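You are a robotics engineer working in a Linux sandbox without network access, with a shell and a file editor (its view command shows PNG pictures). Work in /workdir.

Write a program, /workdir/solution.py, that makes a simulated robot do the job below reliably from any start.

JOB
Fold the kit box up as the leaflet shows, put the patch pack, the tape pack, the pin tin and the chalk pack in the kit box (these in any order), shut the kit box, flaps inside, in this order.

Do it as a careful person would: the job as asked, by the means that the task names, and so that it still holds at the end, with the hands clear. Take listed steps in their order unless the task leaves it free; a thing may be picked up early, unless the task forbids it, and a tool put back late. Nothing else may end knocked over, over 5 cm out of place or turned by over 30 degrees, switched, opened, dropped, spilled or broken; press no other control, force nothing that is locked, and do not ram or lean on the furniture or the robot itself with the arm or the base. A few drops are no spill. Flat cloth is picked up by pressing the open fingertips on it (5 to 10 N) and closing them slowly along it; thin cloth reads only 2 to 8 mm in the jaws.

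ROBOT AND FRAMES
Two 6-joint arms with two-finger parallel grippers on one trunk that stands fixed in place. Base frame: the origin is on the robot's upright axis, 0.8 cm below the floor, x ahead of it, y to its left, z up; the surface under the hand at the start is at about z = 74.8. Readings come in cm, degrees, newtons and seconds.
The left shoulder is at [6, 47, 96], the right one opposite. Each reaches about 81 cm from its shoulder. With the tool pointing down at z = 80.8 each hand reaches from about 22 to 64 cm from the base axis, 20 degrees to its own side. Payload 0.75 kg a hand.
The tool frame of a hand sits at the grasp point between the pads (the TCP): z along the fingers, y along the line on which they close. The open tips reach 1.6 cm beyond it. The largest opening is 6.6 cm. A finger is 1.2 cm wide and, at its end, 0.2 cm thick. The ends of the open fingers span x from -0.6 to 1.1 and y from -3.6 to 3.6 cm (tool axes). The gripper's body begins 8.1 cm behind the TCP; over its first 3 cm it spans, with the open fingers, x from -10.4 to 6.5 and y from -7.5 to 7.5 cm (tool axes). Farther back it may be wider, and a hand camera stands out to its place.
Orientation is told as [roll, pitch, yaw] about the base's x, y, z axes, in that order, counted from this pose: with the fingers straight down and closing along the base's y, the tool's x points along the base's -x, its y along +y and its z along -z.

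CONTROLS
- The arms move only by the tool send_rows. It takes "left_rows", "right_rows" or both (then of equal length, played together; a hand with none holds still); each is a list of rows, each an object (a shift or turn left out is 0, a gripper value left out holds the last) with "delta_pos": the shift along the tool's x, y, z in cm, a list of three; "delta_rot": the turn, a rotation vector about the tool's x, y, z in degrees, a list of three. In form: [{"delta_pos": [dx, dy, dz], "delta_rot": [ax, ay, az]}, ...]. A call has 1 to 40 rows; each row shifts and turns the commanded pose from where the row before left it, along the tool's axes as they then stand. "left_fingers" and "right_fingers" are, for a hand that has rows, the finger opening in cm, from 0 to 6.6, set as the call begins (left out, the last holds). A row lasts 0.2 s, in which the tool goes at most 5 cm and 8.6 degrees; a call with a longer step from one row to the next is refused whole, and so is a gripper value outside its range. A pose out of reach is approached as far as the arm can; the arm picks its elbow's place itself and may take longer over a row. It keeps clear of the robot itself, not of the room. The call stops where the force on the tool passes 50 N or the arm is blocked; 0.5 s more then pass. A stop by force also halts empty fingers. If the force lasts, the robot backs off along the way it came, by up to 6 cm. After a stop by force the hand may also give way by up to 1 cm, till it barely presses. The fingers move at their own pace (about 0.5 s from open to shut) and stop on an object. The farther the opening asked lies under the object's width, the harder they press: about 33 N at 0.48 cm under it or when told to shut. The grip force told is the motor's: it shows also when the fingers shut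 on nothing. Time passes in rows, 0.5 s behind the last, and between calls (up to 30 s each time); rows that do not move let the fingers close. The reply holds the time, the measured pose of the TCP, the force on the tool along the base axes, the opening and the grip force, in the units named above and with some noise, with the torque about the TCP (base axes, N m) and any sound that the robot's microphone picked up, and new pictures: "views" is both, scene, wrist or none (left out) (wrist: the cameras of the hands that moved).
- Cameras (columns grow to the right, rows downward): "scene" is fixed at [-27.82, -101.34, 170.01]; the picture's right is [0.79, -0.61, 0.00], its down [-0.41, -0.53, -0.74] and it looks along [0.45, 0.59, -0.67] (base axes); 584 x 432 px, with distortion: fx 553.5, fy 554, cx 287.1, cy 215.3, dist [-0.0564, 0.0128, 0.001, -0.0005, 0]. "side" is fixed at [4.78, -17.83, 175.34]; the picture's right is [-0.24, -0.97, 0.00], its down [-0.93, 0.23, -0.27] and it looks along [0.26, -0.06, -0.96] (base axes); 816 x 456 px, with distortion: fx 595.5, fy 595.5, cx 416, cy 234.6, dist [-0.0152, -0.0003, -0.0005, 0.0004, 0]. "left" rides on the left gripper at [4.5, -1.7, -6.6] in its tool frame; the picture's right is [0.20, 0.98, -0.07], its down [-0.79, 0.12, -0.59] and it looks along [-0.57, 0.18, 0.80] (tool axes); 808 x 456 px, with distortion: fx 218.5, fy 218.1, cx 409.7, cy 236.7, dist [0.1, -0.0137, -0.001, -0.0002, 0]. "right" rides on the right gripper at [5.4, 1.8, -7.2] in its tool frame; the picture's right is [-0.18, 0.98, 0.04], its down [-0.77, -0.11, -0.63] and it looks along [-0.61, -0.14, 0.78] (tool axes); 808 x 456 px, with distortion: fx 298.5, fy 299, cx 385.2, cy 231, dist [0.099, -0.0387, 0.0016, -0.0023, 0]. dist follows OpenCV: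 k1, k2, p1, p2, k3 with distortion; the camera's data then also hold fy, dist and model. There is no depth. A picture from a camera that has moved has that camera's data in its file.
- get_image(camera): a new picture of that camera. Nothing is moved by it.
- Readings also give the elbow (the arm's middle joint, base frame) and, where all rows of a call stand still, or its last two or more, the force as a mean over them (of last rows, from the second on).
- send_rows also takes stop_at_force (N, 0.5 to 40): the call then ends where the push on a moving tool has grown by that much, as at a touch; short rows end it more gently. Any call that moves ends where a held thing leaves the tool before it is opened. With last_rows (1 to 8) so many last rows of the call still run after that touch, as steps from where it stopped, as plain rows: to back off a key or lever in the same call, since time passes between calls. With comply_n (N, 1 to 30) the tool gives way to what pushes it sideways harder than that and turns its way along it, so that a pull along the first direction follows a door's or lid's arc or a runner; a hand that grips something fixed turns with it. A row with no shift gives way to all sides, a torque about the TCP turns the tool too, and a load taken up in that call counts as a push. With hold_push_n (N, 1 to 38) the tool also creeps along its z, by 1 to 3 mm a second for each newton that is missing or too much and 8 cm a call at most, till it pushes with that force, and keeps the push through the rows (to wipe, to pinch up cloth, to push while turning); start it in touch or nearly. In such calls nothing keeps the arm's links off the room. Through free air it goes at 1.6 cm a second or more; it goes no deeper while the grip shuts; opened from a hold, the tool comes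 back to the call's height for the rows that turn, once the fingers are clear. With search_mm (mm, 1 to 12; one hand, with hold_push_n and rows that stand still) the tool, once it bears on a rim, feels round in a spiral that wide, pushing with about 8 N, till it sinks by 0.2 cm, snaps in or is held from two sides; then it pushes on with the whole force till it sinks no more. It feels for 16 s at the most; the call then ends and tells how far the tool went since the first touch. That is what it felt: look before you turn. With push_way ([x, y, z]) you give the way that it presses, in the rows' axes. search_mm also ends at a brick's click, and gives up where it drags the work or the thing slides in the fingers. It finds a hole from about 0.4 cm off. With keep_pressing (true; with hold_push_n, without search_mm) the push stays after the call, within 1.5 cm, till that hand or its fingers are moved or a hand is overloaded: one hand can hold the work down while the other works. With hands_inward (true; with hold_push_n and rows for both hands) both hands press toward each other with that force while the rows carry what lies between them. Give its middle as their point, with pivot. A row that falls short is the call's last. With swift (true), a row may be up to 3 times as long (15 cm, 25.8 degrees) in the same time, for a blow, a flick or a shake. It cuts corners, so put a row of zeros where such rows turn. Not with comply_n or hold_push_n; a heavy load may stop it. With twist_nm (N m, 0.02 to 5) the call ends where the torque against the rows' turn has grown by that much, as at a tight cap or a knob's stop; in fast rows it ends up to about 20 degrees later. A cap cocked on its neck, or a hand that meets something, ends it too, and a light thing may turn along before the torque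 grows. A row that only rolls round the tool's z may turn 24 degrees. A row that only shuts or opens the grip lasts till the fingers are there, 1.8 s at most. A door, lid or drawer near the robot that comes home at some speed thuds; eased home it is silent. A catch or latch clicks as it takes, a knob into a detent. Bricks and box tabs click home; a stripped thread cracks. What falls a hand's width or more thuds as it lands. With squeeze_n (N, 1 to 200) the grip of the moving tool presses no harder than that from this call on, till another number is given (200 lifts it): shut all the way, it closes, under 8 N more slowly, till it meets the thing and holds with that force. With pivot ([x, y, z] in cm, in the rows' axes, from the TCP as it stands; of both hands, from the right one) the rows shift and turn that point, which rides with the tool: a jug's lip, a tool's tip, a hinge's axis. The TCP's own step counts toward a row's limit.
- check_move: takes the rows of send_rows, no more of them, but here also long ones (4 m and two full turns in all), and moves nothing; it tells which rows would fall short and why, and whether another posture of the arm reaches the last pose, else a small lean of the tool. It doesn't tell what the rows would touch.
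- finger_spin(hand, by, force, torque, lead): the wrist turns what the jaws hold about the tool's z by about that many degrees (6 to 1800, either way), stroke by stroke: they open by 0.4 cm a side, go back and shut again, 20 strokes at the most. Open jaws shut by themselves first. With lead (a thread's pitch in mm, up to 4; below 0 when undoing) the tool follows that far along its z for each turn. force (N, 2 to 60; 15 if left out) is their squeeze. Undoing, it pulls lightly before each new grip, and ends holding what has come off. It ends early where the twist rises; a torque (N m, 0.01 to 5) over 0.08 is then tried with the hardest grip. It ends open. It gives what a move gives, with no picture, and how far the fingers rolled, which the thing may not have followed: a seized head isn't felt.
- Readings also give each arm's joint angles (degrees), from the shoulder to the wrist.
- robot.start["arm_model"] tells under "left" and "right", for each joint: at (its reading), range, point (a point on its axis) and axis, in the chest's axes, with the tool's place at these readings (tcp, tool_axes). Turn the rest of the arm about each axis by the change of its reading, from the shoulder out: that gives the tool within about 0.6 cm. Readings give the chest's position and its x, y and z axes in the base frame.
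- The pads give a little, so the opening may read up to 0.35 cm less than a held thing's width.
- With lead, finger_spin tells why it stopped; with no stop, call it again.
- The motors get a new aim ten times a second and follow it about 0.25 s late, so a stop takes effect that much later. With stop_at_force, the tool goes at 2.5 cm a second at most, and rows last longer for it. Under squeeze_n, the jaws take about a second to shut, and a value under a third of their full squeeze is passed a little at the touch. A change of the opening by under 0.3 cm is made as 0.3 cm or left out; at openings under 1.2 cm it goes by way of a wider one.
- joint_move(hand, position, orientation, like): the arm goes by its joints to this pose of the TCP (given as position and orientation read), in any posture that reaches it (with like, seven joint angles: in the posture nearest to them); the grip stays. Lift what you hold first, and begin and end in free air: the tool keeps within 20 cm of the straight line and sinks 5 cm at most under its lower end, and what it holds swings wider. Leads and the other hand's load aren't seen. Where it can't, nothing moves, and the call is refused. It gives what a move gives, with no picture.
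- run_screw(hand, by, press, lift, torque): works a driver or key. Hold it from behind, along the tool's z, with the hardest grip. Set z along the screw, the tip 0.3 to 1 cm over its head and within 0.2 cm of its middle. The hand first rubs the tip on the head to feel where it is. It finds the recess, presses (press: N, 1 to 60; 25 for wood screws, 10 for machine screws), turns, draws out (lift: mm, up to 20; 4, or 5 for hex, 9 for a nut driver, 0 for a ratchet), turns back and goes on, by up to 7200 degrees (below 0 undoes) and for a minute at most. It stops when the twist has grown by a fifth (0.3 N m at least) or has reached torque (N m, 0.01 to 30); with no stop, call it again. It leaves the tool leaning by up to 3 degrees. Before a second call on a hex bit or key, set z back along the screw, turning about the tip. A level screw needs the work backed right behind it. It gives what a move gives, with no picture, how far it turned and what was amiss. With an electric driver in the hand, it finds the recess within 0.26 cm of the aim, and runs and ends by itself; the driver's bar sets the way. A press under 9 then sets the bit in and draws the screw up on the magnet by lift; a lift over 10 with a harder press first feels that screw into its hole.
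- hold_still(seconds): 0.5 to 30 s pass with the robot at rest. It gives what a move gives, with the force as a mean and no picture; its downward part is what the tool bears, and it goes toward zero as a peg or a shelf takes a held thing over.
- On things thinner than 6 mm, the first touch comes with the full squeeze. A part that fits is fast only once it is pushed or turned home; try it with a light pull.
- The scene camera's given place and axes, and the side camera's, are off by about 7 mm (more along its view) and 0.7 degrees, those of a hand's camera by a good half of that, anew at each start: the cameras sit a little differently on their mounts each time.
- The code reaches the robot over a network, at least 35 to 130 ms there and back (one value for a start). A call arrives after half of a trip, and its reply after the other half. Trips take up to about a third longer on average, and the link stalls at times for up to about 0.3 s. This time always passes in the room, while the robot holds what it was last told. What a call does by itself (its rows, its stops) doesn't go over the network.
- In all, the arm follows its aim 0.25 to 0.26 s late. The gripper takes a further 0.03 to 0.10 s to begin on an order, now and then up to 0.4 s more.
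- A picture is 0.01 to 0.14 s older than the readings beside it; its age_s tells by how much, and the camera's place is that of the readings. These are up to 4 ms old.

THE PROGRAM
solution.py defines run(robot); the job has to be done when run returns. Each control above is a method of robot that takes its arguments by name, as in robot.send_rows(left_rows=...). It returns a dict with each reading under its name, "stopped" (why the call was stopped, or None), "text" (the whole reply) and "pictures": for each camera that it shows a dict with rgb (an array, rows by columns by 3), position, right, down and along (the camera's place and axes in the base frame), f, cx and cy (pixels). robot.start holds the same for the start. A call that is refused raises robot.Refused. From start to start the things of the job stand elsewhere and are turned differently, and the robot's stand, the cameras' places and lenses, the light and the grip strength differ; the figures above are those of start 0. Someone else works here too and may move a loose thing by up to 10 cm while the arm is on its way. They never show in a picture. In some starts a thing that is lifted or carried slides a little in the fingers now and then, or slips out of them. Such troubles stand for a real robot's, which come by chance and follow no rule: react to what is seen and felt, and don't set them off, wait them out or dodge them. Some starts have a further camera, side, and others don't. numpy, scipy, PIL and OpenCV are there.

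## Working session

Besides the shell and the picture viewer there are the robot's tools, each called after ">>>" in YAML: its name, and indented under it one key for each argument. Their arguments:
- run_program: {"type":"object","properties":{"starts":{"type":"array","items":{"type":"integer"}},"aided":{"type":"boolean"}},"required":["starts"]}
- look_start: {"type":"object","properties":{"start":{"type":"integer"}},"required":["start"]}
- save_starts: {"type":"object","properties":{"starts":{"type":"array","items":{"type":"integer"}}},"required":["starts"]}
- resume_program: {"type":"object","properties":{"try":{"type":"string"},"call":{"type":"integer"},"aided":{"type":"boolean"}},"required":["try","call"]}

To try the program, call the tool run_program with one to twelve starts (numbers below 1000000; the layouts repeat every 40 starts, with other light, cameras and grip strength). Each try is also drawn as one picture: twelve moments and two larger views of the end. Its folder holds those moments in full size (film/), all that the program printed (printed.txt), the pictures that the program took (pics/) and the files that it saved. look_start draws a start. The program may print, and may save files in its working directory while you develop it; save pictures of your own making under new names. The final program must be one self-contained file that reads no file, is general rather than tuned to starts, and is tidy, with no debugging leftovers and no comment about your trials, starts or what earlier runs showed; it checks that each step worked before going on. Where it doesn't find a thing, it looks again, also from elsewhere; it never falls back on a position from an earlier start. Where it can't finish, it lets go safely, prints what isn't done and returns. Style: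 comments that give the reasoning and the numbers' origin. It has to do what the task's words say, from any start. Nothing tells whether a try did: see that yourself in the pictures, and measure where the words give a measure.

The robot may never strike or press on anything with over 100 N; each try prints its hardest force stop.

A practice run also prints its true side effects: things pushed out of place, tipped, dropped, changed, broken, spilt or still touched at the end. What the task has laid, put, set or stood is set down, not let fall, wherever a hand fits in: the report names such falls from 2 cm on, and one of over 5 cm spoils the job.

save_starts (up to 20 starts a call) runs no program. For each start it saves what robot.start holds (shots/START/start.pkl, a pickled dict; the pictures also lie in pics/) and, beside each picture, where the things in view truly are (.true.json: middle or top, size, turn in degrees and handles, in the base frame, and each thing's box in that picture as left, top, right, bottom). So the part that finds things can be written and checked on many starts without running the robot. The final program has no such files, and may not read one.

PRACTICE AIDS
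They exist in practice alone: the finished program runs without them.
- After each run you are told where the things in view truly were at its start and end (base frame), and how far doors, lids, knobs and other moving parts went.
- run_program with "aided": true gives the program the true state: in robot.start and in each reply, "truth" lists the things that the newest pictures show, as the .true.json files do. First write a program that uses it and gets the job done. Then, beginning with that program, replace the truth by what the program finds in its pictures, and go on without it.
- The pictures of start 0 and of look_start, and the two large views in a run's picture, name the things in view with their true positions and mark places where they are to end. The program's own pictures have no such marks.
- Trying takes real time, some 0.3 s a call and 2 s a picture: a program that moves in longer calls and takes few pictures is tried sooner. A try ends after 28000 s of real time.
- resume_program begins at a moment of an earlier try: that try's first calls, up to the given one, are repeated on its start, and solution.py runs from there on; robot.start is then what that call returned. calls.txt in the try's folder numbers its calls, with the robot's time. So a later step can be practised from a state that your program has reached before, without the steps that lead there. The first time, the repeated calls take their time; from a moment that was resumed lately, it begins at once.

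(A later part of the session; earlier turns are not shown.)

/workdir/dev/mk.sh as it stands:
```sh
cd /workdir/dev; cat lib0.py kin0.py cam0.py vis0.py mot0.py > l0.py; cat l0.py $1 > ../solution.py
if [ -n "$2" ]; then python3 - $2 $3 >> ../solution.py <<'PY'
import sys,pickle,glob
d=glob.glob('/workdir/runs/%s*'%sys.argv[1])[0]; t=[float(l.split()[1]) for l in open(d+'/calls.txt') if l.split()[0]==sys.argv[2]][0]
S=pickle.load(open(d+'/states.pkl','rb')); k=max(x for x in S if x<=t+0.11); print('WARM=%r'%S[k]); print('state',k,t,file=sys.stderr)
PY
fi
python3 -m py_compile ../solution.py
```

```bash
cd /workdir && cat src/p8.py src/p9.py; cat dev/hook.py; cat src/mk.sh; cat /tmp/o.py
```

```text
# ---------------------------------------------------------------- carrying the things

SQUEEZE = 9   # holds the heaviest pack many times over and leaves no mark on it

Transfer = namedtuple("Transfer", "hand pick width path target strain")


def grasps(name, thing):
    """Level grips (thing's pose, hand's pose in it, width); tilting the hand adds up to 15 cm of reach."""
    length, width = SIZES[name]
    for spin, roll, tilt in product((0, 30, 60) if name == "pin tin" else (0,), (0, 180, 90, 270),
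                                    (0, 15, -15, 30, -30, 42, -42)):
        along, across = (width, length) if roll % 180 else (length, width)
        axes = turn(UP, roll) @ turn(EY, tilt) @ POINTING_DOWN
        nearer_end = -axes[:, 2] * (1, 1, 0) * 0.2 * along * (abs(tilt) > 40 and name != "pin tin")
        if across < 6:
            yield (thing.middle, turn(UP, thing.heading + spin)), (UP * 1.1 + axes[:, 2] * 0.7 + nearer_end, axes), across


def before_pick(pick):
    """From here the thing shows between the open fingers."""
    return shifted(pick, UP * 2 - pick[1][:, 2] * 7)


class Carrier:
    """Plans and makes the move of one thing to the best of some targets (x, y, heading)."""

    def __init__(self, job, name, targets, level, dislike):
        self.job, self.scene, self.name = job, job.scene, name
        self.targets, self.level, self.dislike = targets, level, dislike

    def hand_strain(self, others, hand, poses, opening):
        spheres = hand_spheres(opening)
        centres = carried_by(poses, spheres)
        loose, fixed = ((gaps - spheres[:, 3]).min(axis=-1)
                        for gaps in (others.query(centres)[0], self.scene.room.gap(centres)))
        return strain(inverse(hand, poses)[1] + 0.5) + strain(2 * loose + 2.4) + strain(fixed + 1.5)

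    def path(self, others, hand, start, goal, width):
        """A way on which the thing stays level, and low in case it slips: 3 cm up unless it must climb."""
        held = (self.scene.things[self.name].cloud() - start[0]) @ start[1]
        spheres = np.vstack([hand_spheres(width), np.column_stack([held, np.full(len(held), 1.3)])])
        heights = np.array([3.2, 7.2, 11, 16, 22])
        swing = Rotation.from_matrix(goal[1] @ start[1].T).as_rotvec()[2]
        for way_round in (swing, swing - np.copysign(2 * np.pi, swing)):
            share = np.linspace(0, 1, 3 + int(max(norm(goal[0] - start[0]) / 1.5, abs(way_round) * 8)))
            points = start[0] + np.outer(share, goal[0] - start[0])
            axes = about(2, way_round * share) @ start[1]
            centres = carried_by((points, axes), spheres) + UP * heights[:, None, None, None]
            gaps = np.minimum(others.query(centres)[0], self.scene.room.gap(centres)) - spheres[:, 3]
            lowest = np.minimum(gaps.min(axis=-1), 0).argmax(axis=0)
            points += np.outer(ndimage.maximum_filter1d(heights[lowest], 5), UP)
            q, room = inverse(hand, (points, axes))
            if room.min() > -0.3 and np.abs(np.diff(q, axis=0)).max() < 0.6:
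                return list(zip(points, axes)) + [goal]
        return None

    def plan(self):
        others, picks, pairs = self.scene.card_and_things(without=self.name), [], []
        for hand, (lying, grip, width) in product(HANDS, grasps(self.name, self.scene.things[self.name])):
            pick = lying[0] + lying[1] @ grip[0], lying[1] @ grip[1]
            detour = min(norm(inverse(hand, pick)[0] - self.job.drive.arms[hand].q), 0.6)
            cost = max(self.hand_strain(others, hand, pose, min(width + 2, OPEN)) for pose in (pick, before_pick(pick)))
            picks.append((cost + 4 * (1 + pick[1][2, 2]) + 4 * detour, hand, pick, grip, width))
        origins, turns = place_pose(self.targets, self.level)
        for cost, hand, pick, grip, width in sorted(picks, key=lambda p: p[0])[:16]:
            goals = origins + turns @ grip[0], turns @ grip[1]
            costs = cost + self.dislike + self.hand_strain(others, hand, goals, width + 0.6)
            pairs += [Transfer(hand, pick, width, (goals[0][i], goals[1][i]), self.targets[i], costs[i])
                      for i in np.argsort(costs)[:2]]
        for pair in sorted(pairs, key=lambda p: p.strain):
            path = self.path(others, pair.hand, pair.pick, pair.path, pair.width)
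            if path:
                return pair._replace(path=path)
        raise Setback(f"no way was found to carry the {self.name}")

    def close_in(self):
        """Look from right before the thing till it lies where it was last seen."""
        for _ in range(4):
            plan, before = self.plan(), self.scene.things[self.name]
            view = self.job.pilot.view_from(plan.hand, before_pick(plan.pick))
            if self.name not in self.scene.find([view]):
                self.job.look_for(self.name)
            if norm(self.scene.things[self.name].middle - before.middle) < 1.5:
                break
        return self.plan()

    def run(self):
        drive, (hand, pick, width, path, target, _) = self.job.drive, self.close_in()
        self.job.pilot.travel(hand, before_pick(pick), min(width + 2, OPEN))
        self.job.pilot.at_work.add(hand)
        drive.move(hand, shifted(pick, UP * 2.6))
        drive.settle(hand)
        drive.move(hand, pick, step=0.5)
        if drive.at(hand)[0][2] > pick[0][2] + 0.7:
            raise Setback(f"a finger came down on the {self.name}")
        drive.move(hand, fingers=0, squeeze_n=SQUEEZE, still=5)
        if abs(drive.opening(hand) - width) > 0.9:
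            raise Setback(f"the {self.name} is not properly between the fingers")
        drive.move(hand, *path[:-1], shifted(path[-1], UP * 2.3), step=2)
        drive.settle(hand)
        drive.move(hand, path[-1], step=0.5)
        if drive.opening(hand) < width - 1.5:
            raise Setback(f"the {self.name} slipped out")
        drive.move(hand, fingers=drive.opening(hand) + 0.8, still=3)
        self.scene.things[self.name] = Thing(np.append(target[:2], self.level), target[2], *SIZES[self.name])


def set_aside(job, name, needed_ground):
    """Put a thing where it is in nobody's way and the left hand can take it with ease later."""
    scene, radius = job.scene, job.scene.things[name].radius
    spots = map_grid(2, scene.box.table).reshape(-1, 3)
    margins = (scene.room.inside(spots), scene.room.gap(spots + UP) - 1, cKDTree(needed_ground).query(spots)[0] - 2,
               scene.card_and_things(without=name).query(spots)[0] - 1)
    dislike = (sum(strain(margin - radius) for margin in margins) + norm(spots - scene.things[name].middle) / 8
               + np.clip(4 - inverse("left", (spots, POINTING_DOWN))[1], 0, 30) / 2)
    best = np.argsort(dislike + strain(np.max([70 - norm(spots - SHOULDER[hand]) for hand in HANDS], axis=0)))[:150]
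    targets = np.array([(*spots[i, :2], heading) for i in best for heading in range(0, 360, 30)])
    Carrier(job, name, targets, scene.box.table, np.repeat(dislike[best], 12)).run()


class Pack(Step):
    """Set a thing down in its quarter of the box, or as near to that as there is room."""
    rounds = 2
    # The floor that is left when 1 cm is kept free for the wings and 2 cm for the tuck flap's swing.
    LOW, HIGH = np.array([-7.4, -6.6]), np.array([7.4, 5.4])

    def __init__(self, thing, slot):
        self.name, self.thing, self.slot = f"packing the {thing}", thing, np.array(slot)

    def roles(self, angles):
        return [[Part("left", None, [(np.append(self.slot[:2], 1), slanted(-8, roll))], 4) for roll in (90, 180, 270)]]

    def shortfall(self, scene):
        return 99 * (self.thing not in scene.packed)

    def run(self, job, _):
        if self.thing not in job.scene.things:
            job.look_for(self.thing)
        box, offsets = job.box, np.arange(-9, 9.1, 0.75)
        slots = self.slot + np.array(list(product(offsets, offsets, (0, 90, 180, 270))))
        outlines = carried_by(place_pose(slots, CARD), Thing(np.zeros(3), 0, *SIZES[self.thing]).cloud())
        fits = ((outlines[..., :2] > self.LOW) & (outlines[..., :2] < self.HIGH)).all(axis=(1, 2))
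        slots, outlines = slots[fits], outlines[fits]
        gaps = job.scene.card_and_things(without=self.thing).query(carried_by(box.pose(), outlines[:, 1::2]))[0]
        crosswise = np.abs(sin(slots[:, 2] - self.slot[2])) * np.subtract(*SIZES[self.thing])
        dislike = 3 * norm((slots - self.slot)[:, :2]) + 3 * crosswise + 60 * np.maximum(0, 0.9 - gaps.min(axis=1))
        targets = np.column_stack([carried_by(box.pose(), slots)[:, :2], slots[:, 2] + box.place[2]])
        carrier = Carrier(job, self.thing, targets, box.table + CARD, dislike)
        # A thing that can only be had with a steeply tilted hand is first fetched nearer.
        far = inverse("left", (job.scene.things[self.thing].middle, POINTING_DOWN))[1] < 0
        if far and carrier.plan().strain > 9:
            set_aside(job, self.thing, carried_by(box.pose(), card_cloud(box.angles) * (1, 1, 0)))
        else:
            carrier.run()
            thing = job.scene.things.pop(self.thing)
            job.scene.packed[self.thing] = thing._replace(
                middle=box.to_box(thing.middle), heading=thing.heading - box.place[2])


# ---------------------------------------------------------------- the job

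# The leaflet's order. The sides stop at 135 degrees and the inner wall at 125; the wings are
# left springy so that they will grip the side walls; the tuck flap has to end past square.
STEPS = [
    Crease("far side", 0, peak=137, least=74), Crease("near side", 0, peak=137, least=74),
    Crease("inner", 0, peak=130, least=67),
    Ear("far", "back"), Ear("near", "back"), Ear("far", "front"), Ear("near", "front"),
    LiftFront(), RollFront(), SeatFront(),
    Crease("near wing", -22.7, peak=105, least=50), Crease("far wing", -22.7, peak=105, least=50),
    Crease("tuck", 0, peak=172, least=96), RaiseLid(),
    # Front row first: its things are held along Y, where the back row would be in the fingers' way.
    Pack("tape pack", (-2.75, 2.9, 0)), Pack("pin tin", (4.5, 2.6, 0)),
    Pack("patch pack", (-3.0, -3.0, 0)), Pack("chalk pack", (3.7, -3.3, 90)),
    WingsIn(), Shut()]

# Fingertip x and y, tilt and heading of views that cover both arms' reach, from above the leaflet's top.
OVERVIEW = {"left": ((27, 5, 0, -10), (38, 12, 18, -20), (40, 30, 18, 0), (27, 33, 0, 10)),
            "right": ((27, -10, 0, 10), (38, -15, 18, 0), (40, -45, 12, -15), (27, -55, 0, -15), (27, -33, 0, 0))}


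class Job:
    """Goes through the steps, with a look at the box after each."""

    def __init__(self, robot):
        self.drive, self.scene = Drive(robot), Scene()
        self.box, self.pilot = self.scene.box, Pilot(self.drive, self.scene)
        self.planner = None
        self.left_to_do = list(STEPS)

    # ---- what the steps are made of

    def move(self, hand, *poses, **options):
        self.drive.move(hand, *map(self.box.to_world, poses), **options)

    def approach(self, hand, pose, fingers, height=None):
        """Go above a pose, clear of the walls, and make sure that the box is still where it was."""
        above = shifted(pose, UP * (height or 9 - pose[0][2]))
        view = self.pilot.view_from(hand, self.box.to_world(above), fingers)
        self.pilot.at_work.add(hand)
        if was_moved(view, self.box):
            raise Setback("the box was moved")

    def press(self, hand, pose, fingers, newtons):
        self.approach(hand, pose, fingers)
        self.drive.press(hand, self.box.to_world(pose), newtons)

    def pinch(self, hand, pose, newtons):
        self.move(hand, shifted(pose, -pose[1][:, 2] * 4.5), pose)
        self.drive.settle(hand)
        self.drive.move(hand, fingers=0, squeeze_n=newtons, still=6)
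        if self.drive.opening(hand) < 0.1:
            raise Setback(f"the {hand} hand shut on nothing")

    def let_go(self):
        """Open what grips and lift the working hands off; the one that pins the card comes last."""
        for hand in sorted(self.pilot.at_work, key=lambda h: self.drive.arms[h].force.any()):
            for _ in range(3):
                try:
                    if self.drive.opening(hand) > 0.1 and self.drive.reply[hand + "_gripper_force"] > 3:
                        self.drive.move(hand, fingers=self.drive.opening(hand) + 2, still=2)
                    self.drive.rise(hand, max(2, self.box.table + 9 - self.drive.aim(hand)[0][2]))
                    break
                except Setback as setback:
                    print(f"  while letting go, {setback}")
        self.pilot.at_work.clear()

    # ---- looking

    def overview(self):
        return [self.pilot.view_from(hand, (np.array([x, y, 110.0]), leaning(heading, tilt, heading)))
                for hand in HANDS for x, y, tilt, heading in OVERVIEW[hand]]

    def survey(self):
        """Find the blank, calibrate both arms on it and map the table."""
        views = self.overview()
        self.box.place = np.array([38.0, -15, 0])   # middle of the search: the right arm's half of the table
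        search_place([view for view in views if view.arm.hand == "right"], self.box, 24, 60)
        calibrate(views, self.box, self.drive.arms.values())
        self.scene.map(views)
        near = UP * np.array([[10], [17], [24]])
        for hand, y, count in (("right", -16, 3), ("right", 2, 7), ("left", 5, 8)):
            poses = self.pilot.viewpoints(hand, carried_by(self.box.pose(), EY * y)[0], near)
            views += [self.pilot.view_from(hand, pose) for pose in most_varied(hand, poses, count)]
        if calibrate(views, self.box, self.drive.arms.values()) < 0.55:
            raise Setback("the flat blank was not found in the pictures")
        self.scene.map(views)
        self.planner = Planner(self.scene, STEPS)

    def views_of(self, target, hands):
        """A steep view of a point by each hand named, each from another side."""
        views, sights = [], []
        for hand in hands:
            arm, poses = self.drive.arms[hand], self.pilot.viewpoints(hand, target, [np.array([-9, 0, 19])])
            if poses:
                ways = np.array([unit(target - point - axes @ arm.mount[0]) for point, axes in poses])
                costs = np.array([norm(inverse(hand, pose)[0] - arm.q) for pose in poses])
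                costs += 12 * np.maximum(0, ways[:, 2] + cos(35))
                costs += sum(15 * np.maximum(0, ways @ sight - cos(45)) for sight in sights)
                views.append(self.pilot.view_from(hand, poses[costs.argmin()]))
                sights.append(ways[costs.argmin()])
        return views

    def look(self, hands, creases):
        """Measure the box again: its place, and the creases that may have been bent."""
        cloud = folded_edges(self.box.angles)[0]
        middles = [cloud[EDGE_PANEL == list(PANELS).index(name)].mean(axis=0) for name in creases or ["floor"]]
        target = carried_by(self.box.pose(), 0.75 * np.mean(middles, axis=0))[0]
        views = self.views_of(target, (list(hands) * 2)[:2])
        if track(views, self.box, creases) < 0.45:
            views += self.views_of(target, HANDS)
            search_place(views, self.box, 13, 40)
            track(views, self.box, creases)

    def look_for(self, name):
        """A thing is not where it was: look round that spot, then over the whole table."""
        if name in self.scene.things and name in self.scene.find(self.views_of(self.scene.things[name].middle, HANDS)):
            return
        if name not in self.scene.find(self.overview()):
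            raise Setback(f"the {name} is nowhere to be seen")

    # ---- doing

    def make_ready(self, step):
        """Bring the box to its place for a step, after setting aside the things in its way."""
        places = self.planner.places(self.left_to_do)
        moving, lane = self.planner.moving(), np.linspace(self.box.place, places[0], 8)
        has_to_move = norm(places[0] - self.box.place) > 0
        for name, thing in sorted(self.scene.things.items(), key=lambda item: -item[1].middle[1]):
            if (has_to_move and moving.covers(lane, thing).any()
                    or step.peak and self.planner.options[step].covers(places[:1], thing).any()):
                print(f"  setting the {name} aside")
                set_aside(self, name, self.planner.needed_ground(self.left_to_do, places))
                self.let_go()
        if has_to_move:
            print(f"  moving the box to {places[0].tolist()}")
            (grip,), _ = moving.best(lane)
            self.move_box(grip, lane)
            self.let_go()
            self.look([grip.hand], [])

    def move_box(self, grip, lane):
        hand, pose, drive = grip.hand, grip.poses[0], self.drive
        if grip.choice == "pinch":
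            self.approach(hand, pose, 3.5)
            self.pinch(hand, pose, 25)
        else:
            self.press(hand, pose, OPEN, 14)
        path = []
        for self.box.place in lane:
            path.append(self.box.to_world(pose))
        if grip.choice == "pinch":   # 3 mm up, so that the soft arm never bears on the table
            drive.move(hand, *[shifted(p, UP * 0.3) for p in path], path[-1], step=1, degrees=3)
            return
        for goal in path[1:]:        # friction holds the soft arm back; aim ahead by as much
            drive.keep_push(hand, 14)
            drive.move(hand, shifted(goal, (drive.aim(hand)[0] - drive.at(hand)[0]) * (1, 1, 0)), step=0.6)
        drive.move(hand, path[-1])

    def carry_out(self, step):
        """Repeat a step till a look shows it done; each extra round is judged a little more mildly."""
        for attempt in range(step.rounds + 4):
            hands, went_well = HANDS, False
            try:
                self.make_ready(step)
                parts, _ = self.planner.options[step].best(self.box.place)
                hands = [part.hand for part in parts]
                step.run(self, *parts)
                went_well = True
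            except Setback as setback:
                print(f"  {setback}")
            self.let_go()
            if went_well:
                self.box.angles.update(step.result)
            self.look(hands, list(step.result))
            if step.shortfall(self.scene) <= 2 * max(0, attempt + 1 - step.rounds) and (went_well or step.result):
                return
        raise Setback(f"{step.name} did not succeed")

    def run(self):
        self.survey()
        while self.left_to_do:
            print(self.left_to_do[0].name)
            self.carry_out(self.left_to_do[0])
            self.left_to_do.pop(0)


def run(robot):
    job = Job(robot)
    try:
        job.run()
        print("The kit box is folded, packed and shut.")
    except (Setback, robot.Refused) as trouble:
        print(f"Stopped: {trouble}. Not done: {'; '.join(step.name for step in job.left_to_do)}.")
    job.let_go()
    for hand in HANDS:
        try:
            job.pilot.park(hand)
        except Setback as setback:
            print(f"The {hand} hand stays where it is: {setback}.")


# ======== dev hook
import pickle, time, zlib, base64, os, traceback
np.set_printoptions(precision=1, suppress=True, linewidth=200)
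USE_TRUTH = globals().get('USE_TRUTH', False)
VERBOSE = globals().get('VERBOSE', ())
WARM = globals().get('WARM')
STOP_AFTER = globals().get('STOP_AFTER')
_print = print
def print(*a):
    with open('log.txt', 'a') as f: _print(*a, file=f)
    if str(a[0]).startswith(('Stopped', 'The ', 'sim ', 'Crash')): _print(*[str(x)[:420 if str(a[0]) == 'Crash' else 130] for x in a])
TN = {'front': 'front wall', 'rim': 'wall top', 'inner': 'inner wall', 'back': 'back wall', 'lid': 'lid', 'tuck': 'lid flap'}
for a, b in (('far', 'left'), ('near', 'right')):
    TN.update({a + ' side': b + ' side', a + ' front ear': b + ' front ear', a + ' back ear': b + ' back ear', a + ' wing': b + ' lid wing'})
def short(n): return ''.join(w[0] for w in n.split()) if ' ' in n else n[:2]
TRUTH, LOG, LAST = {}, {}, {}
def true_angles(): return {n: TRUTH['kit box ' + t]['now'] for n, t in TN.items() if 'kit box ' + t in TRUTH}
def dump(kind, data):
    with open('log.pkl', 'ab') as f: pickle.dump((kind, data), f)
def packed_views(views):
    return [dict({k: v for k, v in w.__dict__.items() if k in ('q', 'focal', 'centre')}, arm=w.arm.hand, rgb=cv2.imencode('.png', w.rgb)[1], clear=cv2.imencode('.png', w.clear)[1]) for w in views]
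def arms_state(job): return {h: (a.offset, a.mount, list(a.mat_colours)) for h, a in job.drive.arms.items()}
_take = Drive.take
def take(self, reply):
    _take(self, reply); TRUTH.update({t['name']: dict(t, t=reply['t']) for t in reply.get('truth') or []})
    for l in reply['text'].split('\n'):
        if l.startswith('heard'): print('   [%d] %s' % (reply['t'], l))
Drive.take = take
def peek(job):
    if 'truth' in job.drive.robot.start or TRUTH:
        r = job.drive.robot.get_image(camera='side' if 'side' in LOG.get('cams', ()) else 'scene')
        TRUTH.update({t['name']: dict(t, t=job.drive.reply['t']) for t in r.get('truth') or []})
def changed():
    A = true_angles(); s = ' '.join('%s=%d' % (short(n), v) for n, v in A.items() if abs(v - LAST.get(n, 0)) > 2.5)
    LAST.update({n: v for n, v in A.items() if abs(v - LAST.get(n, 0)) > 2.5}); return s
_move, _wait = Drive.move_both, Drive.wait
def report(d, tag, hands):
    job = LOG['job']
    if job.left_to_do and job.pilot.at_work and any(v in job.left_to_do[0].name for v in VERBOSE):
        peek(job); B = job.box.pose()[1]
        print('     ', tag, *['%s %s e%s F%s w%.2f/%d' % (h[0], job.box.to_box(d.at(h)[0]), (d.at(h)[0] - d.aim(h)[0]) @ B, np.round(np.array(d.reply[h + '_wrist_force']) @ B).astype(int), d.opening(h), d.reply[h + '_gripper_force']) for h in hands], changed())
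def move_both(self, paths, *a, **k): _move(self, paths, *a, **k); LOG['hands'] = list(paths); report(self, 'm', paths)
def wait(self, s): _wait(self, s); report(self, 'w', LOG['hands'])
Drive.move_both, Drive.wait = move_both, wait
_track = track
def track(views, box, creases, *a):
    job = LOG['job']; peek(job); before = (box.place.copy(), dict(box.angles), box.table); A = true_angles()
    dump('look', dict(views=packed_views(views), arms=arms_state(job), before=before, creases=creases, args=a, truth=dict(TRUTH), t=job.drive.reply['t'], step=job.left_to_do[0].name if job.left_to_do else 'end', things={n: tuple(t) for n, t in job.scene.things.items()}))
    if USE_TRUTH:
        box.angles.update(A); share = _track(views, box, [])
    else: share = _track(views, box, creases, *a)
    print('   [%d] look %.2f %s d%s' % (job.drive.reply['t'], share, box.place, box.place - before[0]), *['%s=%d%s' % (short(n), box.angles[n], '(%d)' % A[n] if n in A and not USE_TRUTH else '') for n in creases], '|', changed())
    return share
_find = Scene.find
def find(self, views, *a, **k):
    job = LOG['job']; before = {n: tuple(t) for n, t in self.things.items()}; r = _find(self, views, *a, **k)
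    if not k: dump('find', dict(views=packed_views(views), arms=arms_state(job), before=(self.box.place.copy(), dict(self.box.angles), self.box.table), things=before, truth=dict(TRUTH), t=job.drive.reply['t']))
    return r
Scene.find = find
_was = was_moved
def was_moved(view, box):
    job = LOG['job']; dump('near', dict(views=packed_views([view]), arms=arms_state(job), before=(box.place.copy(), dict(box.angles), box.table), truth=dict(TRUTH), t=job.drive.reply['t'], step=job.left_to_do[0].name))
    return _was(view, box)
def save_state(job):
    S = job.scene; room = dict(S.room.__dict__); room['distance'] = np.packbits(room['distance'] <= 0), room['distance'].shape
    dump('state', dict(t=job.drive.reply['t'], left=len(job.left_to_do), name=job.left_to_do[0].name, arms={h: a.__dict__ for h, a in job.drive.arms.items()}, box=S.box.__dict__, things={n: tuple(t) for n, t in S.things.items()}, packed={n: tuple(t) for n, t in S.packed.items()}, room=room, cams=LOG['cams'], reply={k: v for k, v in job.drive.reply.items() if k not in ('pictures', 'truth')}))
def load_scene(S, W):
    S.box.__dict__.update(W['box']); S.things = {n: Thing(*t) for n, t in W['things'].items()}
    S.packed = {n: Thing(*t) for n, t in W['packed'].items()}; S.room = Room.__new__(Room); S.room.__dict__.update(W['room']); bits, shape = S.room.distance; solid = np.unpackbits(bits)[:np.prod(shape)].reshape(shape) > 0
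    S.room.distance = np.float32(ndimage.distance_transform_edt(~solid) - ndimage.distance_transform_edt(solid))
_carry = Job.carry_out
def carry_out(self, step):
    save_state(self); _carry(self, step)
    if STOP_AFTER and STOP_AFTER in step.name: self.left_to_do.pop(0); save_state(self); raise SystemError('dev stop')
Job.carry_out = carry_out
_init = Job.__init__
def init(self, robot):
    LOG['job'] = self; LOG['cams'] = list(robot.start.get('pictures') or ())
    if not WARM: return _init(self, robot)
    W = pickle.loads(zlib.decompress(base64.b64decode(WARM))); LOG['cams'] = W['cams']
    Arm.__init__ = lambda s, hand, reply: s.__dict__.update(W['arms'][hand])
    _init(self, robot); self.drive.reply = W['reply']; load_scene(self.scene, W); self.left_to_do = STEPS[[s.name for s in STEPS].index(W['name']):]
    def survey(): self.planner = Planner(self.scene, self.left_to_do)
    self.survey = survey
Job.__init__ = init
_run = run
def run(robot):
    t0 = time.time()
    try: _run(robot)
    except SystemError as e: print(e)
    except Exception: print(traceback.format_exc()); print('Crash', traceback.format_exc()[-400:])
    print('sim %d real %d' % (LOG['job'].drive.reply['t'], time.time() - t0))
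# usage: sh src/mk.sh [hook.py ...]
cd /workdir; cat src/p1.py src/p2.py src/p3.py src/p4.py src/p5.py src/p6.py src/p7.py src/p8.py src/p9.py "$@" > solution.py; python3 -m py_compile solution.py
USE_TRUTH=True
VERBOSE=("ing",)
```

```bash
cd /workdir && grep -n "turning in the far back ear" -A 40 runs/046_start66/log.txt | cut -c1-220 | head -70
```

```text
169:turning in the far back ear
170-  setting the patch pack aside
171-      m l [ 0.1 34.5  2.9] e[-0.1 -0.  -0.1] F[1 0 1] w6.60/0 
172-      m l [ 0.1 34.5  2.9] e[-0.1 -0.1 -0.1] F[0 0 1] w6.60/0 
173-      m l [ 0.2 34.5  3.2] e[ 0.  -0.1  0.2] F[ 5 -4 -2] w6.60/0 
174-      m l [ 0.1 34.6  3.1] e[-0.1  0.   0.1] F[-2  2  1] w6.60/0 
175-      m l [-0.  34.9  0.2] e[-0.2  0.3 -0.2] F[-3  2  2] w6.60/0 
176-      m l [ 0.  34.9  0.2] e[-0.2  0.3 -0.2] F[-4  2  2] w5.16/7 
177-      m l [-7.  53.6  2.6] e[-0.1  0.1 -0.1] F[ 0 -1  1] w5.16/7 
178-      m l [-6.9 53.5  2.7] e[-0.  0.  0.] F[-3  1  0] w5.16/7 
179-      m l [-6.8 53.4  0.6] e[ 0.2 -0.1  0.2] F[1 0 1] w5.16/7 
180-      m l [-6.8 53.4  0.5] e[ 0.1 -0.1  0.1] F[2 0 1] w5.96/0 
181-      m l [-7.  53.6  9.1] e[-0.1  0.1  0.1] F[ 0  0 -2] w5.96/0 
182-  moving the box to [38.0, -6.0, 7.5]
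183-      m r [-9.  -0.1  3.2] e[ 0.  -0.1 -0. ] F[0 1 1] w3.58/0 
184-      m r [-9.  -0.2  3.1] e[-0.  -0.2 -0.2] F[ 0 -1  5] w0.20/24 
185-      m r [-9.2 -0.1  3.2] e[-0.2 -0.1 -0.1] F[-2 -4  1] w0.20/25 
186-      m r [-9.1  0.   3.2] e[-0.1  0.  -0.1] F[-1 -1  1] w2.20/0 
187-      m r [-9.2 -0.   8.9] e[-0.2 -0.  -0.1] F[-1  0 -4] w2.20/0 
188-   [739] look 0.72 [37.8 -6.1  7.2] d[-0.2 -0.1 -0.3] | 
189-      m l [-0.1  7.1  0.9] e[-0.1  0.1 -0.1] F[ 0 -1  1] w0.00/0 
190-      m l [-0.1  7.1  0.8] e[-0.1  0.1 -0.2] F[-1  5  2] w0.00/0 
191-      m l [0.2 6.8 1.4] e[ 0.2 -0.2  0.4] F[ 1 -2 -4] w0.00/0 
192-      m l [-0.1  6.9  1.2] e[-0.1 -0.1  0.2] F[0 1 2] w0.00/0 
193-      m l [-0.2  7.   0.2] e[-0.2  0.  -0.1] F[-3  4  2] w0.00/0 
194-      m l [-0.1  6.9  0.1] e[-0.1 -0.1 -0.2] F[-2  3 10] w0.00/0 
195-      m l [-0.1  6.9  0.1] e[-0.1 -0.1 -0.2] F[-1  3 12] w0.00/0 
196-      m l [-0.1  6.9  0.1] e[-0.1 -0.1 -0.2] F[ 0  3 14] w0.00/0 
197-      m r [ 11.4 -11.3   8.9] e[-0.1 -0.  -0.1] F[-6 -2  0] w0.00/16 
198-      m r [ 7.2 -4.9  2.6] e[ 0.6 -0.7  0.1] F[-3 -5  3] w0.00/16 ri=1 fs=123
199-      w r [ 7.2 -4.9  2.5] e[ 0.6 -0.7  0.1] F[-4 -5  3] w0.00/16 
200-      m r [  5.4 -10.    3. ] e[0.1 0.1 0.3] F[3 2 0] w0.00/15 fs=116
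201-      m r [  5.4 -10.2   9. ] e[ 0.1 -0.1 -0. ] F[ 2  0 -3] w0.00/16 fs=83
202-      m l [-0.2  7.1  9. ] e[-0.2  0.1 -0. ] F[ 1 -1 -2] w0.00/0 
203-   [797] look 0.83 [36.6 -6.4 -0.5] d[-1.1 -0.3 -7.7] fbe=1 | 
204-      m l [-0.   7.1  0.8] e[-0.   0.1 -0.2] F[0 0 2] w0.08/0 
205-      m l [-0.3  7.1  0.9] e[-0.3  0.1 -0.1] F[ 2 -2 -2] w0.08/0 
206-      m l [0.3 6.6 1.4] e[ 0.3 -0.4  0.4] F[ 3 -4 -2] w0.08/0 
207-      m l [-0.   7.   0.9] e[-0.   0.  -0.1] F[ 0 -1  2] w0.08/0 
208-      m l [-0.1  7.1  0.2] e[-0.1  0.1 -0.1] F[ 0 -1  1] w0.08/0 
209-      m l [-0.1  7.1  0.2] e[-0.1  0.1 -0.1] F[ 1 -1 15] w0.07/0 
--
260:Stopped: turning in the far back ear did not succeed. Not done: turning in the far back ear; turning in the near back ear; turning in the far front ear; turning in the near front ear; lifting the front wall; locking 
261-sim 981 real 998
```

```bash
cd /workdir && for s in 40 44 51; do echo == $s; grep -v "^      " runs/046_start$s/log.txt | cut -c1-170 | head -60; done
```

```text
== 40
folding up the far side
   [250] look 0.91 [ 35.7 -32.1 -23.6] d[-0.6  0.1 -0.4] fs=25 | 
   [297] look 0.91 [ 35.7 -32.1 -23.7] d[-0.1  0.  -0.1] fs=41 | 
   [349] look 0.88 [ 35.5 -32.1 -23.6] d[-0.2 -0.   0.1] fs=82 | 
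folding up the near side
  the right hand found nothing to press on
   [379] look 0.82 [ 35.5 -32.2 -23.4] d[-0.  -0.1  0.2] ns=0 | 
  the right hand found nothing to press on
   [407] look 0.82 [ 35.5 -32.2 -23.5] d[ 0.  -0.  -0.1] ns=0 | 
   [458] look 0.83 [ 36.1 -32.4 -23.8] d[ 0.6 -0.2 -0.4] ns=27 | 
   [505] look 0.73 [ 36.4 -32.5 -23.9] d[ 0.2 -0.1 -0.1] ns=35 | 
   [554] look 0.52 [ 36.4 -32.4 -23.8] d[0. 0. 0.] ns=81 | 
folding up the inner
  setting the pin tin aside
  setting the chalk pack aside
  setting the patch pack aside
  moving the box to [32.0, -16.0, 15.0]
   [684] look 0.79 [ 31.9 -16.1  14.6] d[-0.1 -0.1 -0.4] | 
   [736] look 0.72 [ 31.8 -16.6  15.3] d[-0.1 -0.5  0.7] in=27 | 
   [778] look 0.75 [ 31.8 -16.7  15.4] d[-0.  -0.   0.1] in=41 | 
   [827] look 0.68 [ 31.8 -16.8  15.5] d[ 0.  -0.2  0. ] in=78 | 
turning in the far back ear
   [874] look 0.68 [ 31.  -17.2  11. ] d[-0.8 -0.4 -4.4] fbe=1 | 
   [920] look 0.75 [ 30.6 -17.3   8.5] d[-0.4 -0.1 -2.6] fbe=1 | 
   [964] look 0.76 [ 30.  -17.4   5.2] d[-0.6 -0.1 -3.2] fbe=3 | 
   [1009] look 0.52 [ 28.8 -17.8  -2.7] d[-1.2 -0.4 -7.9] fbe=2 | 
  setting the tape pack aside
  moving the box to [36.0, -8.0, 7.5]
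   [1085] look 0.69 [36.  -8.   7.3] d[-0.   0.  -0.2] | 
   [1134] look 0.78 [35.7 -8.1  5.6] d[-0.3 -0.1 -1.6] fbe=1 | 
Stopped: turning in the far back ear did not succeed. Not done: turning in the far back ear; turning in the near back ear; turning in the far front ear; turning in the ne
sim 1145 real 1180
== 44
folding up the far side
  setting the tape pack aside
  the panel's edge slipped off the finger
   [283] look 0.91 [ 39.7 -19.4 -11.6] d[-0.5  0.  -0.6] fs=5 | 
   [340] look 0.90 [ 39.  -19.5 -11.8] d[-0.7 -0.1 -0.2] fs=32 | 
   [384] look 0.91 [ 39.  -19.5 -11.9] d[-0.   0.  -0.1] fs=44 | 
   [435] look 0.89 [ 38.9 -19.5 -11.8] d[-0.1 -0.   0.1] fs=83 | 
folding up the near side
  moving the box to [42.0, -22.0, -7.5]
   [472] look 0.90 [ 41.8 -22.1  -7.6] d[-0.2 -0.1 -0.1] | 
   [537] look 0.79 [ 41.8 -22.   -7.4] d[0.  0.1 0.2] ns=27 | 
   [589] look 0.78 [ 41.8 -22.1  -7.4] d[-0. -0.  0.] ns=44 | 
  the move was stopped (stopped in row 1 (right hand): the force on the tool passed its limit at 58 N (the readings are from after the stop); the commanded pose is now th
   [640] look 0.83 [ 42.1 -22.   -7.9] d[ 0.3  0.  -0.5] ns=83 | 
folding up the inner
   [693] look 0.89 [ 42.  -22.3  -7.4] d[-0.1 -0.3  0.5] in=28 | 
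   [751] look 0.85 [ 41.9 -22.4  -7.4] d[-0.1 -0.  -0. ] in=73 | 
turning in the far back ear
  setting the patch pack aside
  moving the box to [38.0, -6.0, 7.5]
   [829] look 0.71 [38.  -6.   6.7] d[-0.  -0.  -0.8] | 
   [885] look 0.83 [37.8 -6.1  6.3] d[-0.1 -0.1 -0.4] fbe=1 | 
   [927] look 0.83 [37.8 -6.1  5.9] d[-0.1 -0.  -0.3] fbe=0 | 
   [973] look 0.84 [37.7 -6.1  5.5] d[-0.1 -0.  -0.4] fbe=1 | 
   [1016] look 0.83 [37.6 -6.2  5.1] d[-0.  -0.  -0.4] fbe=0 | 
   [1059] look 0.84 [37.6 -6.2  4.7] d[-0.1 -0.  -0.4] fbe=0 | 
Stopped: turning in the far back ear did not succeed. Not done: turning in the far back ear; turning in the near back ear; turning in the far front ear; turning in the ne
sim 1070 real 1049
== 51
folding up the far side
  setting the patch pack aside
  setting the chalk pack aside
  moving the box to [38.0, -18.0, 0.0]
   [278] look 0.91 [ 38.1 -18.5   5.4] d[ 0.1 -0.5  5.4] | 
   [337] look 0.94 [ 37.8 -18.7   4.9] d[-0.3 -0.2 -0.5] fs=29 | 
  moving the box to [40.0, -18.0, 0.0]
   [375] look 0.89 [ 39.9 -17.9   2.3] d[-0.1  0.1  2.3] | 
   [424] look 0.96 [ 39.9 -18.    2.7] d[ 0.  -0.1  0.4] fs=47 | 
   [475] look 0.84 [ 39.6 -18.    2.9] d[-0.3 -0.   0.1] fs=82 | 
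folding up the near side
   [527] look 0.88 [ 39.9 -18.    2.4] d[ 0.3  0.1 -0.5] ns=31 | 
   [573] look 0.86 [ 39.9 -17.9   2.5] d[0.  0.  0.1] ns=47 | 
   [624] look 0.83 [ 40.3 -17.8   2.4] d[ 0.4  0.1 -0.1] ns=82 | 
folding up the inner
   [676] look 0.88 [ 40.2 -18.    2.3] d[-0.2 -0.2 -0.1] in=26 | 
   [716] look 0.90 [ 40.2 -18.1   2.4] d[-0.  -0.1  0. ] in=40 | 
   [767] look 0.90 [ 40.2 -18.1   2.5] d[ 0.  -0.1  0.1] in=76 | 
turning in the far back ear
  moving the box to [38.0, -6.0, 7.5]
   [800] look 0.78 [37.8 -6.2  6.8] d[-0.2 -0.2 -0.7] | 
   [859] look 0.86 [37.7 -6.1  4.9] d[-0.1  0.1 -2. ] fbe=1 | 
   [902] look 0.85 [37.4 -6.2  3.2] d[-0.3 -0.1 -1.7] fbe=1 | 
   [944] look 0.86 [37.2 -6.3  1.1] d[-0.3 -0.2 -2. ] fbe=1 | 
   [987] look 0.84 [36.8 -6.3 -0.5] d[-0.3  0.  -1.7] fbe=1 | 
   [1030] look 0.85 [36.6 -6.4 -2.2] d[-0.3 -0.1 -1.6] fbe=1 | 
Stopped: turning in the far back ear did not succeed. Not done: turning in the far back ear; turning in the near back ear; turning in the far front ear; turning in the ne
sim 1041 real 1073
```

```bash
cd /workdir && grep -n "def ear" -A 32 dev/mot0.py | cut -c1-220; cat dev/e26.py | cut -c1-220; grep -l "ear" dev/e*.py
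```

```text
133:    def ear(b,sx,sy,flip,T=6,top=143,N=22,v=0):
134-        h=b.h; H=np.array([8.65*sx,7.81*sy,0])
135-        def D(a): c,s=cs(a); return np.array([-s*sx,c*sy,0])
136-        A=H+D(top)*3.0+D(top+90)*0.15+UP*0.28
137-        def Q(a,w,z=0,t=3):
138-            u=D(a-90)*cs(t)[0]+UP*cs(t)[1]; dn=D(a-90)*cs(t)[1]-UP*cs(t)[0]; c,s=cs(np.interp(a,[45,90,105,137],[-18,-5,3,18]))
139-            return b.P(A+u*w/2+UP*(z+0.6*abs(s)),frame(dn*c-D(a)*s,flip*u))
140-        b.anchor(Q(45,6.6),6.6,N)
141-        for a,w in ((58,6.6),(72,6.3),(86,5.4),(100,4.4),(113,3.2),(top-11,1.9),(top,0.6)):
142-            b.reg(N); b.mv(Q(a,w),w); b.rep('ear %d'%a,bool(v) or a==top)
143-        b.wait(T)
144-        for a,w in ((top-11,1.9),(113,3.2),(100,4.4),(86,4.4)):
145-            b.reg(N); b.mv(Q(a,w),w); b.rep('back %d'%a,bool(v))
146-        b.F[h]*=0; b.mv([Q(a,w,0.3),Q(a,w,8)]); b.see()
147-    def drag(b,xy,yaw,N=14):
148-        h=b.h; Rl=frame(-UP,[0,1,0]); b.anchor(b.P([0,-3,0.28],Rl),6.6,N); a=b.aim(h)
149-        b.o=np.r_[xy,b.o[2]]; b.B=Rz(np.radians(yaw)); g=b.P([0,-3,0.28],Rl); n=int(np.linalg.norm(a[0]-g[0])/3)+1
150-        for i in range(n): b.reg(N); b.mv(slerp(a,g,(i+1)/n),step=0.6); b.rep('drag',0)
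151-        b.F[h]*=0; b.mv([g,(g[0]+UP*8,g[1])]); b.see()
152-    def hold_down(b,p,tilt=15,N=22):
153-        h=b.h; R=frame([0,cs(tilt)[1],-cs(tilt)[0]],[1,0,0]); b.anchor(b.P(p,R),6.6,N); b.reg(N); b.mv(b.aim(h)); b.rep('anchor',0)
154-    def let_go(b):
155-        h=b.h; b.F[h]*=0; p,R=b.aim(h); b.mv([(p,R),(p+UP*10,R)])
156-    def front(b):
157-        out=np.array([0,1.,0])
158-        def U(a): return out*cs(a)[0]+UP*cs(a)[1]
159-        def G(f,T,s=2.5): return b.P(out*8.16+UP*0.15+U(f)*5.98+U(T)*s,frame(-U(T),U(T-90)))
160-        def K(Y,z,t,w): return b.P(out*Y+UP*z-U(-t)*w/2,frame(-U(90-t),U(-t)))
161-        b.h='right'; b.hold_down([0,-4.5,0.28],17); b.see(); b.h=h='left'
162-        b.mv([K(17,12,20,6.6),K(16,4,45,6.6),K(14.8,0.8,45,6.6)],6.6); b.mv(K(12.3,0.9,45,6.6),step=0.6); b.rep('under')
163-        for f in (40,55,70,90):
164-            p=out*8.16+UP*0.15+U(f)*4.2+U(f-90)*0.15; b.mv(K(p[1],p[2],45,6.6),step=0.6); b.rep('fw %d'%f)
165-        for z,t,w in ((3.8,45,4.2),(3.6,30,3.6),(3.2,15,3.2),(2.5,0,2.8),(1.5,0,2.4),(1.5,0,1.6),(1.5,0,0)):
def run(robot):
    b=Fx(robot); h='right'; b.see()
    X=np.array([1.,0,0]); Y=np.array([0,1.,0])
    b.h='left'; b.take(); b.F['left']=-UP*5; b.carry([40,-5],5); b.h=h
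    for sx in (1,-1):
        def E(a,z=2.5): c,s=cs(a); return b.P(np.array([8.65*sx,-7.81,z])+4.3*np.array([-s*sx,-c,0])+0.5*np.array([c*sx,-s,0]),frame(-UP,[-c*sx,s,0]))
        b.mv([E(45,10),E(45)],0); b.mv([E(a) for a in range(55,160,10)],step=1); b.rep('ear'); b.wait(8); b.mv([E(a) for a in range(145,75,-10)]+[E(80,10)]); b.rep('free')
    b.lever(np.array([-8.2,-22.7,0]),-X,6.6,1.8,1,T=6); b.crease([-8.2,-22.7,0],-X,1,2.5,v=0)
    b.lever(np.array([8.2,-22.7,0]),X,6.6,1.8,-1,T=6); b.crease([8.2,-22.7,0],X,-1,2.5,v=0)
    b.lever(np.array([0,-28.8,0]),-Y,6.6,1.6,-1,T=6); b.crease([0,-28.8,0],-Y,-1,2.3,v=0)
    b.crease([0,-28.8,0],-Y,-1,4.3,top=30,v=0)
    b.h='left'; b.F['left']=-UP*8; b.mv(b.aim('left')); b.h=h
    def G(a): return b.P(b.lidpt(a,a,9,2.3,-8.15),tiltX(42-a*0.55))
    p,R=G(0); b.mv([(p+UP*9,R),G(0)],2.0,settle=1); b.grip(h,0,n=5,squeeze_n=10); b.rep('grip')
    for a in (10,20,35,50,70,90): b.mv([G(x) for x in (a-5,a)],step=0.8); b.rep('bw %d'%a)
    b.wait(8); b.rep('held'); b.mv([G(x) for x in range(85,54,-5)]); b.rep('back'); b.grip(h,2); p,R=b.aim(h); b.mv((p+UP*12,R)); b.see()
    b.mv(b.P([0,-27,26],tiltX(30)))
    b.h='left'; b.F['left']*=0; b.grip('left',3); b.let_go(); b.anchor(b.P([0,7.3,6.0],tiltX(-50,-1)),6.6,18,6); b.rep('hold'); b.h=h
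    def C(bw,tot,t=30,d=-0.6): return b.P(b.lidpt(bw,tot,11.5,d),tiltX(t))
    b.mv(C(45,45,d=-1),5)
    for L in (((54,54),(60,67),(66,80)),((72,95),(78,110)),((84,122),(88,135)),((90,143),(91,150))):
        b.mv([C(*x) for x in L],step=0.8); b.rep('close %s'%(L[-1],))
    b.pic('left'); b.mv(C(82,150),step=0.4); b.rep('pull')
    b.h='left'; b.F['left']*=0; p,R=b.aim('left'); b.mv([(p+UP*0.7,R),(p+UP*1+b.B[:,1]*6,R)]); b.pic('left'); b.h=h
    for x in ((82,158),(82,166),(86,173),(90,180)): b.mv(C(*x),step=0.4); b.rep('close %s'%(x,)); b.pic('left')
    for N in (10,20): b.reg(N); b.mv(C(93,180),still=3); b.rep('press')
    b.let_go(); b.see(); b.wait(15); b.see(); b.pic('left')
dev/e14.py
dev/e15.py
dev/e16.py
dev/e17.py
dev/e26.py
dev/e27.py
dev/e29.py
```

```bash
cd /workdir && ls runs | tr '\n' ' '; grep -n "folding up the near side" -A 14 runs/046_start40/log.txt | cut -c1-160; grep -n "the move was stopped" -B 22 runs/046_start44/log.txt | cut -c1-160
```

```text
003_start1 004_start21 005_start21 005_start23 005_start35 006_start21 007_start21 008_start21 009_start21 010_start21 011_start21 012_start21 013_start21 014_start21 015_start21 016_start21 017_start21 018_start21 019_start21 020_start21 021_start21 022_start21 023_start21 024_start21 025_start21 026_start21 027_start21 028_start21 029_start21 030_start21 031_start21 032_start21 033_start21 034_start21 035_start21 036_start21 037_start21 038_start21 039_start21 040_start21 041_start21 042_start21 043_start21 044_start40 044_start44 044_start51 044_start53 044_start66 044_start74 044_start75 045_start40 045_start44 045_start51 045_start66 046_start40 046_start44 046_start51 046_start66 63:folding up the near side
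64-      m r [-10.9  -0.    0.8] e[ 0.1 -0.  -0. ] F[0 1 2] w6.57/0 
65-      m r [-11.1  -0.    0.7] e[-0.  -0.  -0.1] F[0 0 0] w6.57/0 
66-      m r [-11.1  -0.1   0.8] e[-0.1 -0.1 -0. ] F[ 0  3 -4] w6.57/0 
67-      m r [-11.2  -0.1   0.8] e[-0.1 -0.1  0. ] F[ 1  2 -3] w6.57/0 
68-      m r [-11.1  -0.    0.1] e[-0. -0.  0.] F[-1 -1  3] w6.57/0 
69-      m r [-11.1  -0.    0.1] e[-0. -0.  0.] F[-1  0  4] w6.57/0 
70-      m r [-11.1  -0.    0.1] e[-0. -0. -0.] F[ 0 -1  3] w6.57/0 
71-      m r [-11.1  -0.    0.1] e[-0. -0. -0.] F[0 0 6] w6.57/0 
72-      m r [-11.1  -0.    0.1] e[-0. -0. -0.] F[-1  0  5] w6.57/0 
73-  the right hand found nothing to press on
74-      m r [-10.8   0.9  10. ] e[0.2 0.9 1. ] F[-1  0 -3] w6.57/0 
75-   [379] look 0.82 [ 35.5 -32.2 -23.4] d[-0.  -0.1  0.2] ns=0 | 
76-      m r [-11.   -0.2   0.7] e[ 0.  -0.2 -0.1] F[1 0 2] w6.57/0 
77-      m r [-11.1   0.1   0.8] e[-0.1  0.1 -0. ] F[-1 -2  2] w6.57/0 
129-      w r [-9.  -0.   1.7] e[ 0.  -0.  -0.2] F[-2 -1 26] w4.51/0 
130-      m r [-10.2  -0.    1.2] e[-0.2 -0.  -0.1] F[-1  3 15] w5.88/5 ns=44
131-      m r [-10.5   0.    0.1] e[-0.2  0.  -0.1] F[ 0  3 14] w6.18/0 
132-      m r [-10.5  -0.2   8.9] e[-0.2 -0.2 -0.1] F[ 0  0 -3] w6.22/0 
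133-   [589] look 0.78 [ 41.8 -22.1  -7.4] d[-0. -0.  0.] ns=44 | 
134-      m r [-9.7 -0.1  0.9] e[-0.1 -0.1 -0. ] F[0 1 1] w6.59/0 
135-      m r [-9.6 -0.   0.9] e[ 0.1 -0.  -0. ] F[-1 -2  1] w6.59/0 
136-      m r [-9.4 -0.1  0.3] e[ 0.2 -0.1  0. ] F[-1 -3  2] w6.59/0 
137-      m r [-9.4 -0.1  0.1] e[ 0.2 -0.1 -0.2] F[ 0  0 10] w6.59/0 
138-      m r [-9.4 -0.1  0.1] e[ 0.2 -0.1 -0.2] F[-2  0 20] w6.59/0 
139-      m r [-9.4 -0.1  0. ] e[ 0.2 -0.1 -0.2] F[-1 -1 22] w6.59/0 
140-      m r [-9.4 -0.1  0. ] e[ 0.2 -0.1 -0.2] F[-3 -4 26] w6.59/0 
141-      m r [-9.  -0.1  0. ] e[ 0.3 -0.1 -0.2] F[ 0  0 23] w5.74/0 ns=48
142-      m r [-8.8 -0.1  0.4] e[ 0.3 -0.1 -0.2] F[-2 -2 25] w5.44/0 ns=60
143-      m r [-8.6 -0.1  0.7] e[ 0.2 -0.1 -0.2] F[-1 -2 23] w5.11/0 ns=70
144-      m r [-8.3 -0.1  0.9] e[ 0.2 -0.1 -0.2] F[-3 -2 27] w4.70/0 ns=80
145-      m r [-7.9 -0.1  1. ] e[ 0.3 -0.1 -0.2] F[-2 -1 28] w3.96/0 ns=94
146-      m r [-7.7 -0.1  1.1] e[ 0.2 -0.1 -0.2] F[-3 -1 27] w3.51/0 ns=104
147-      m r [-7.3 -0.1  1. ] e[ 0.2 -0.1 -0.2] F[-1 -1 26] w2.66/0 ns=116
148-      m r [-7.  -0.1  0.8] e[ 0.2 -0.1 -0.2] F[-2 -1 28] w1.85/0 ns=127
149-      m r [-6.8 -0.1  0.7] e[-0.  -0.1 -0.1] F[-7 -4 29] w1.44/7 ns=138 nfe=-7 nbe=-7
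150-      w r [-6.8 -0.1  0.7] e[ 0.  -0.1 -0.1] F[-2  0 30] w1.37/6 nfe=-11 nbe=-11
151:  the move was stopped (stopped in row 1 (right hand): the force on the tool passed its limit at 58 N (the readings are from after the stop); the commanded 
```

```bash
cd /workdir && ls runs/046_start40; sed -n 1,6p runs/046_start40/calls.txt | cut -c1-200; awk '$0 ~ /t *=? *3[56][0-9]/' runs/046_start40/calls.txt | head -20 | cut -c1-220; tail -3 runs/046_start40/calls.txt | cut -c1-200
```

```text
calls.txt
film
film.png
log.pkl
log.txt
pics
printed.txt
solution.py
1 1.6 s send_rows
2 2.4 s joint_move
3 3.2 s send_rows
4 6.0 s send_rows
5 6.8 s joint_move
6 7.6 s send_rows
924 1134.4 s get_image
925 1140.0 s send_rows
926 1145.2 s send_rows
```

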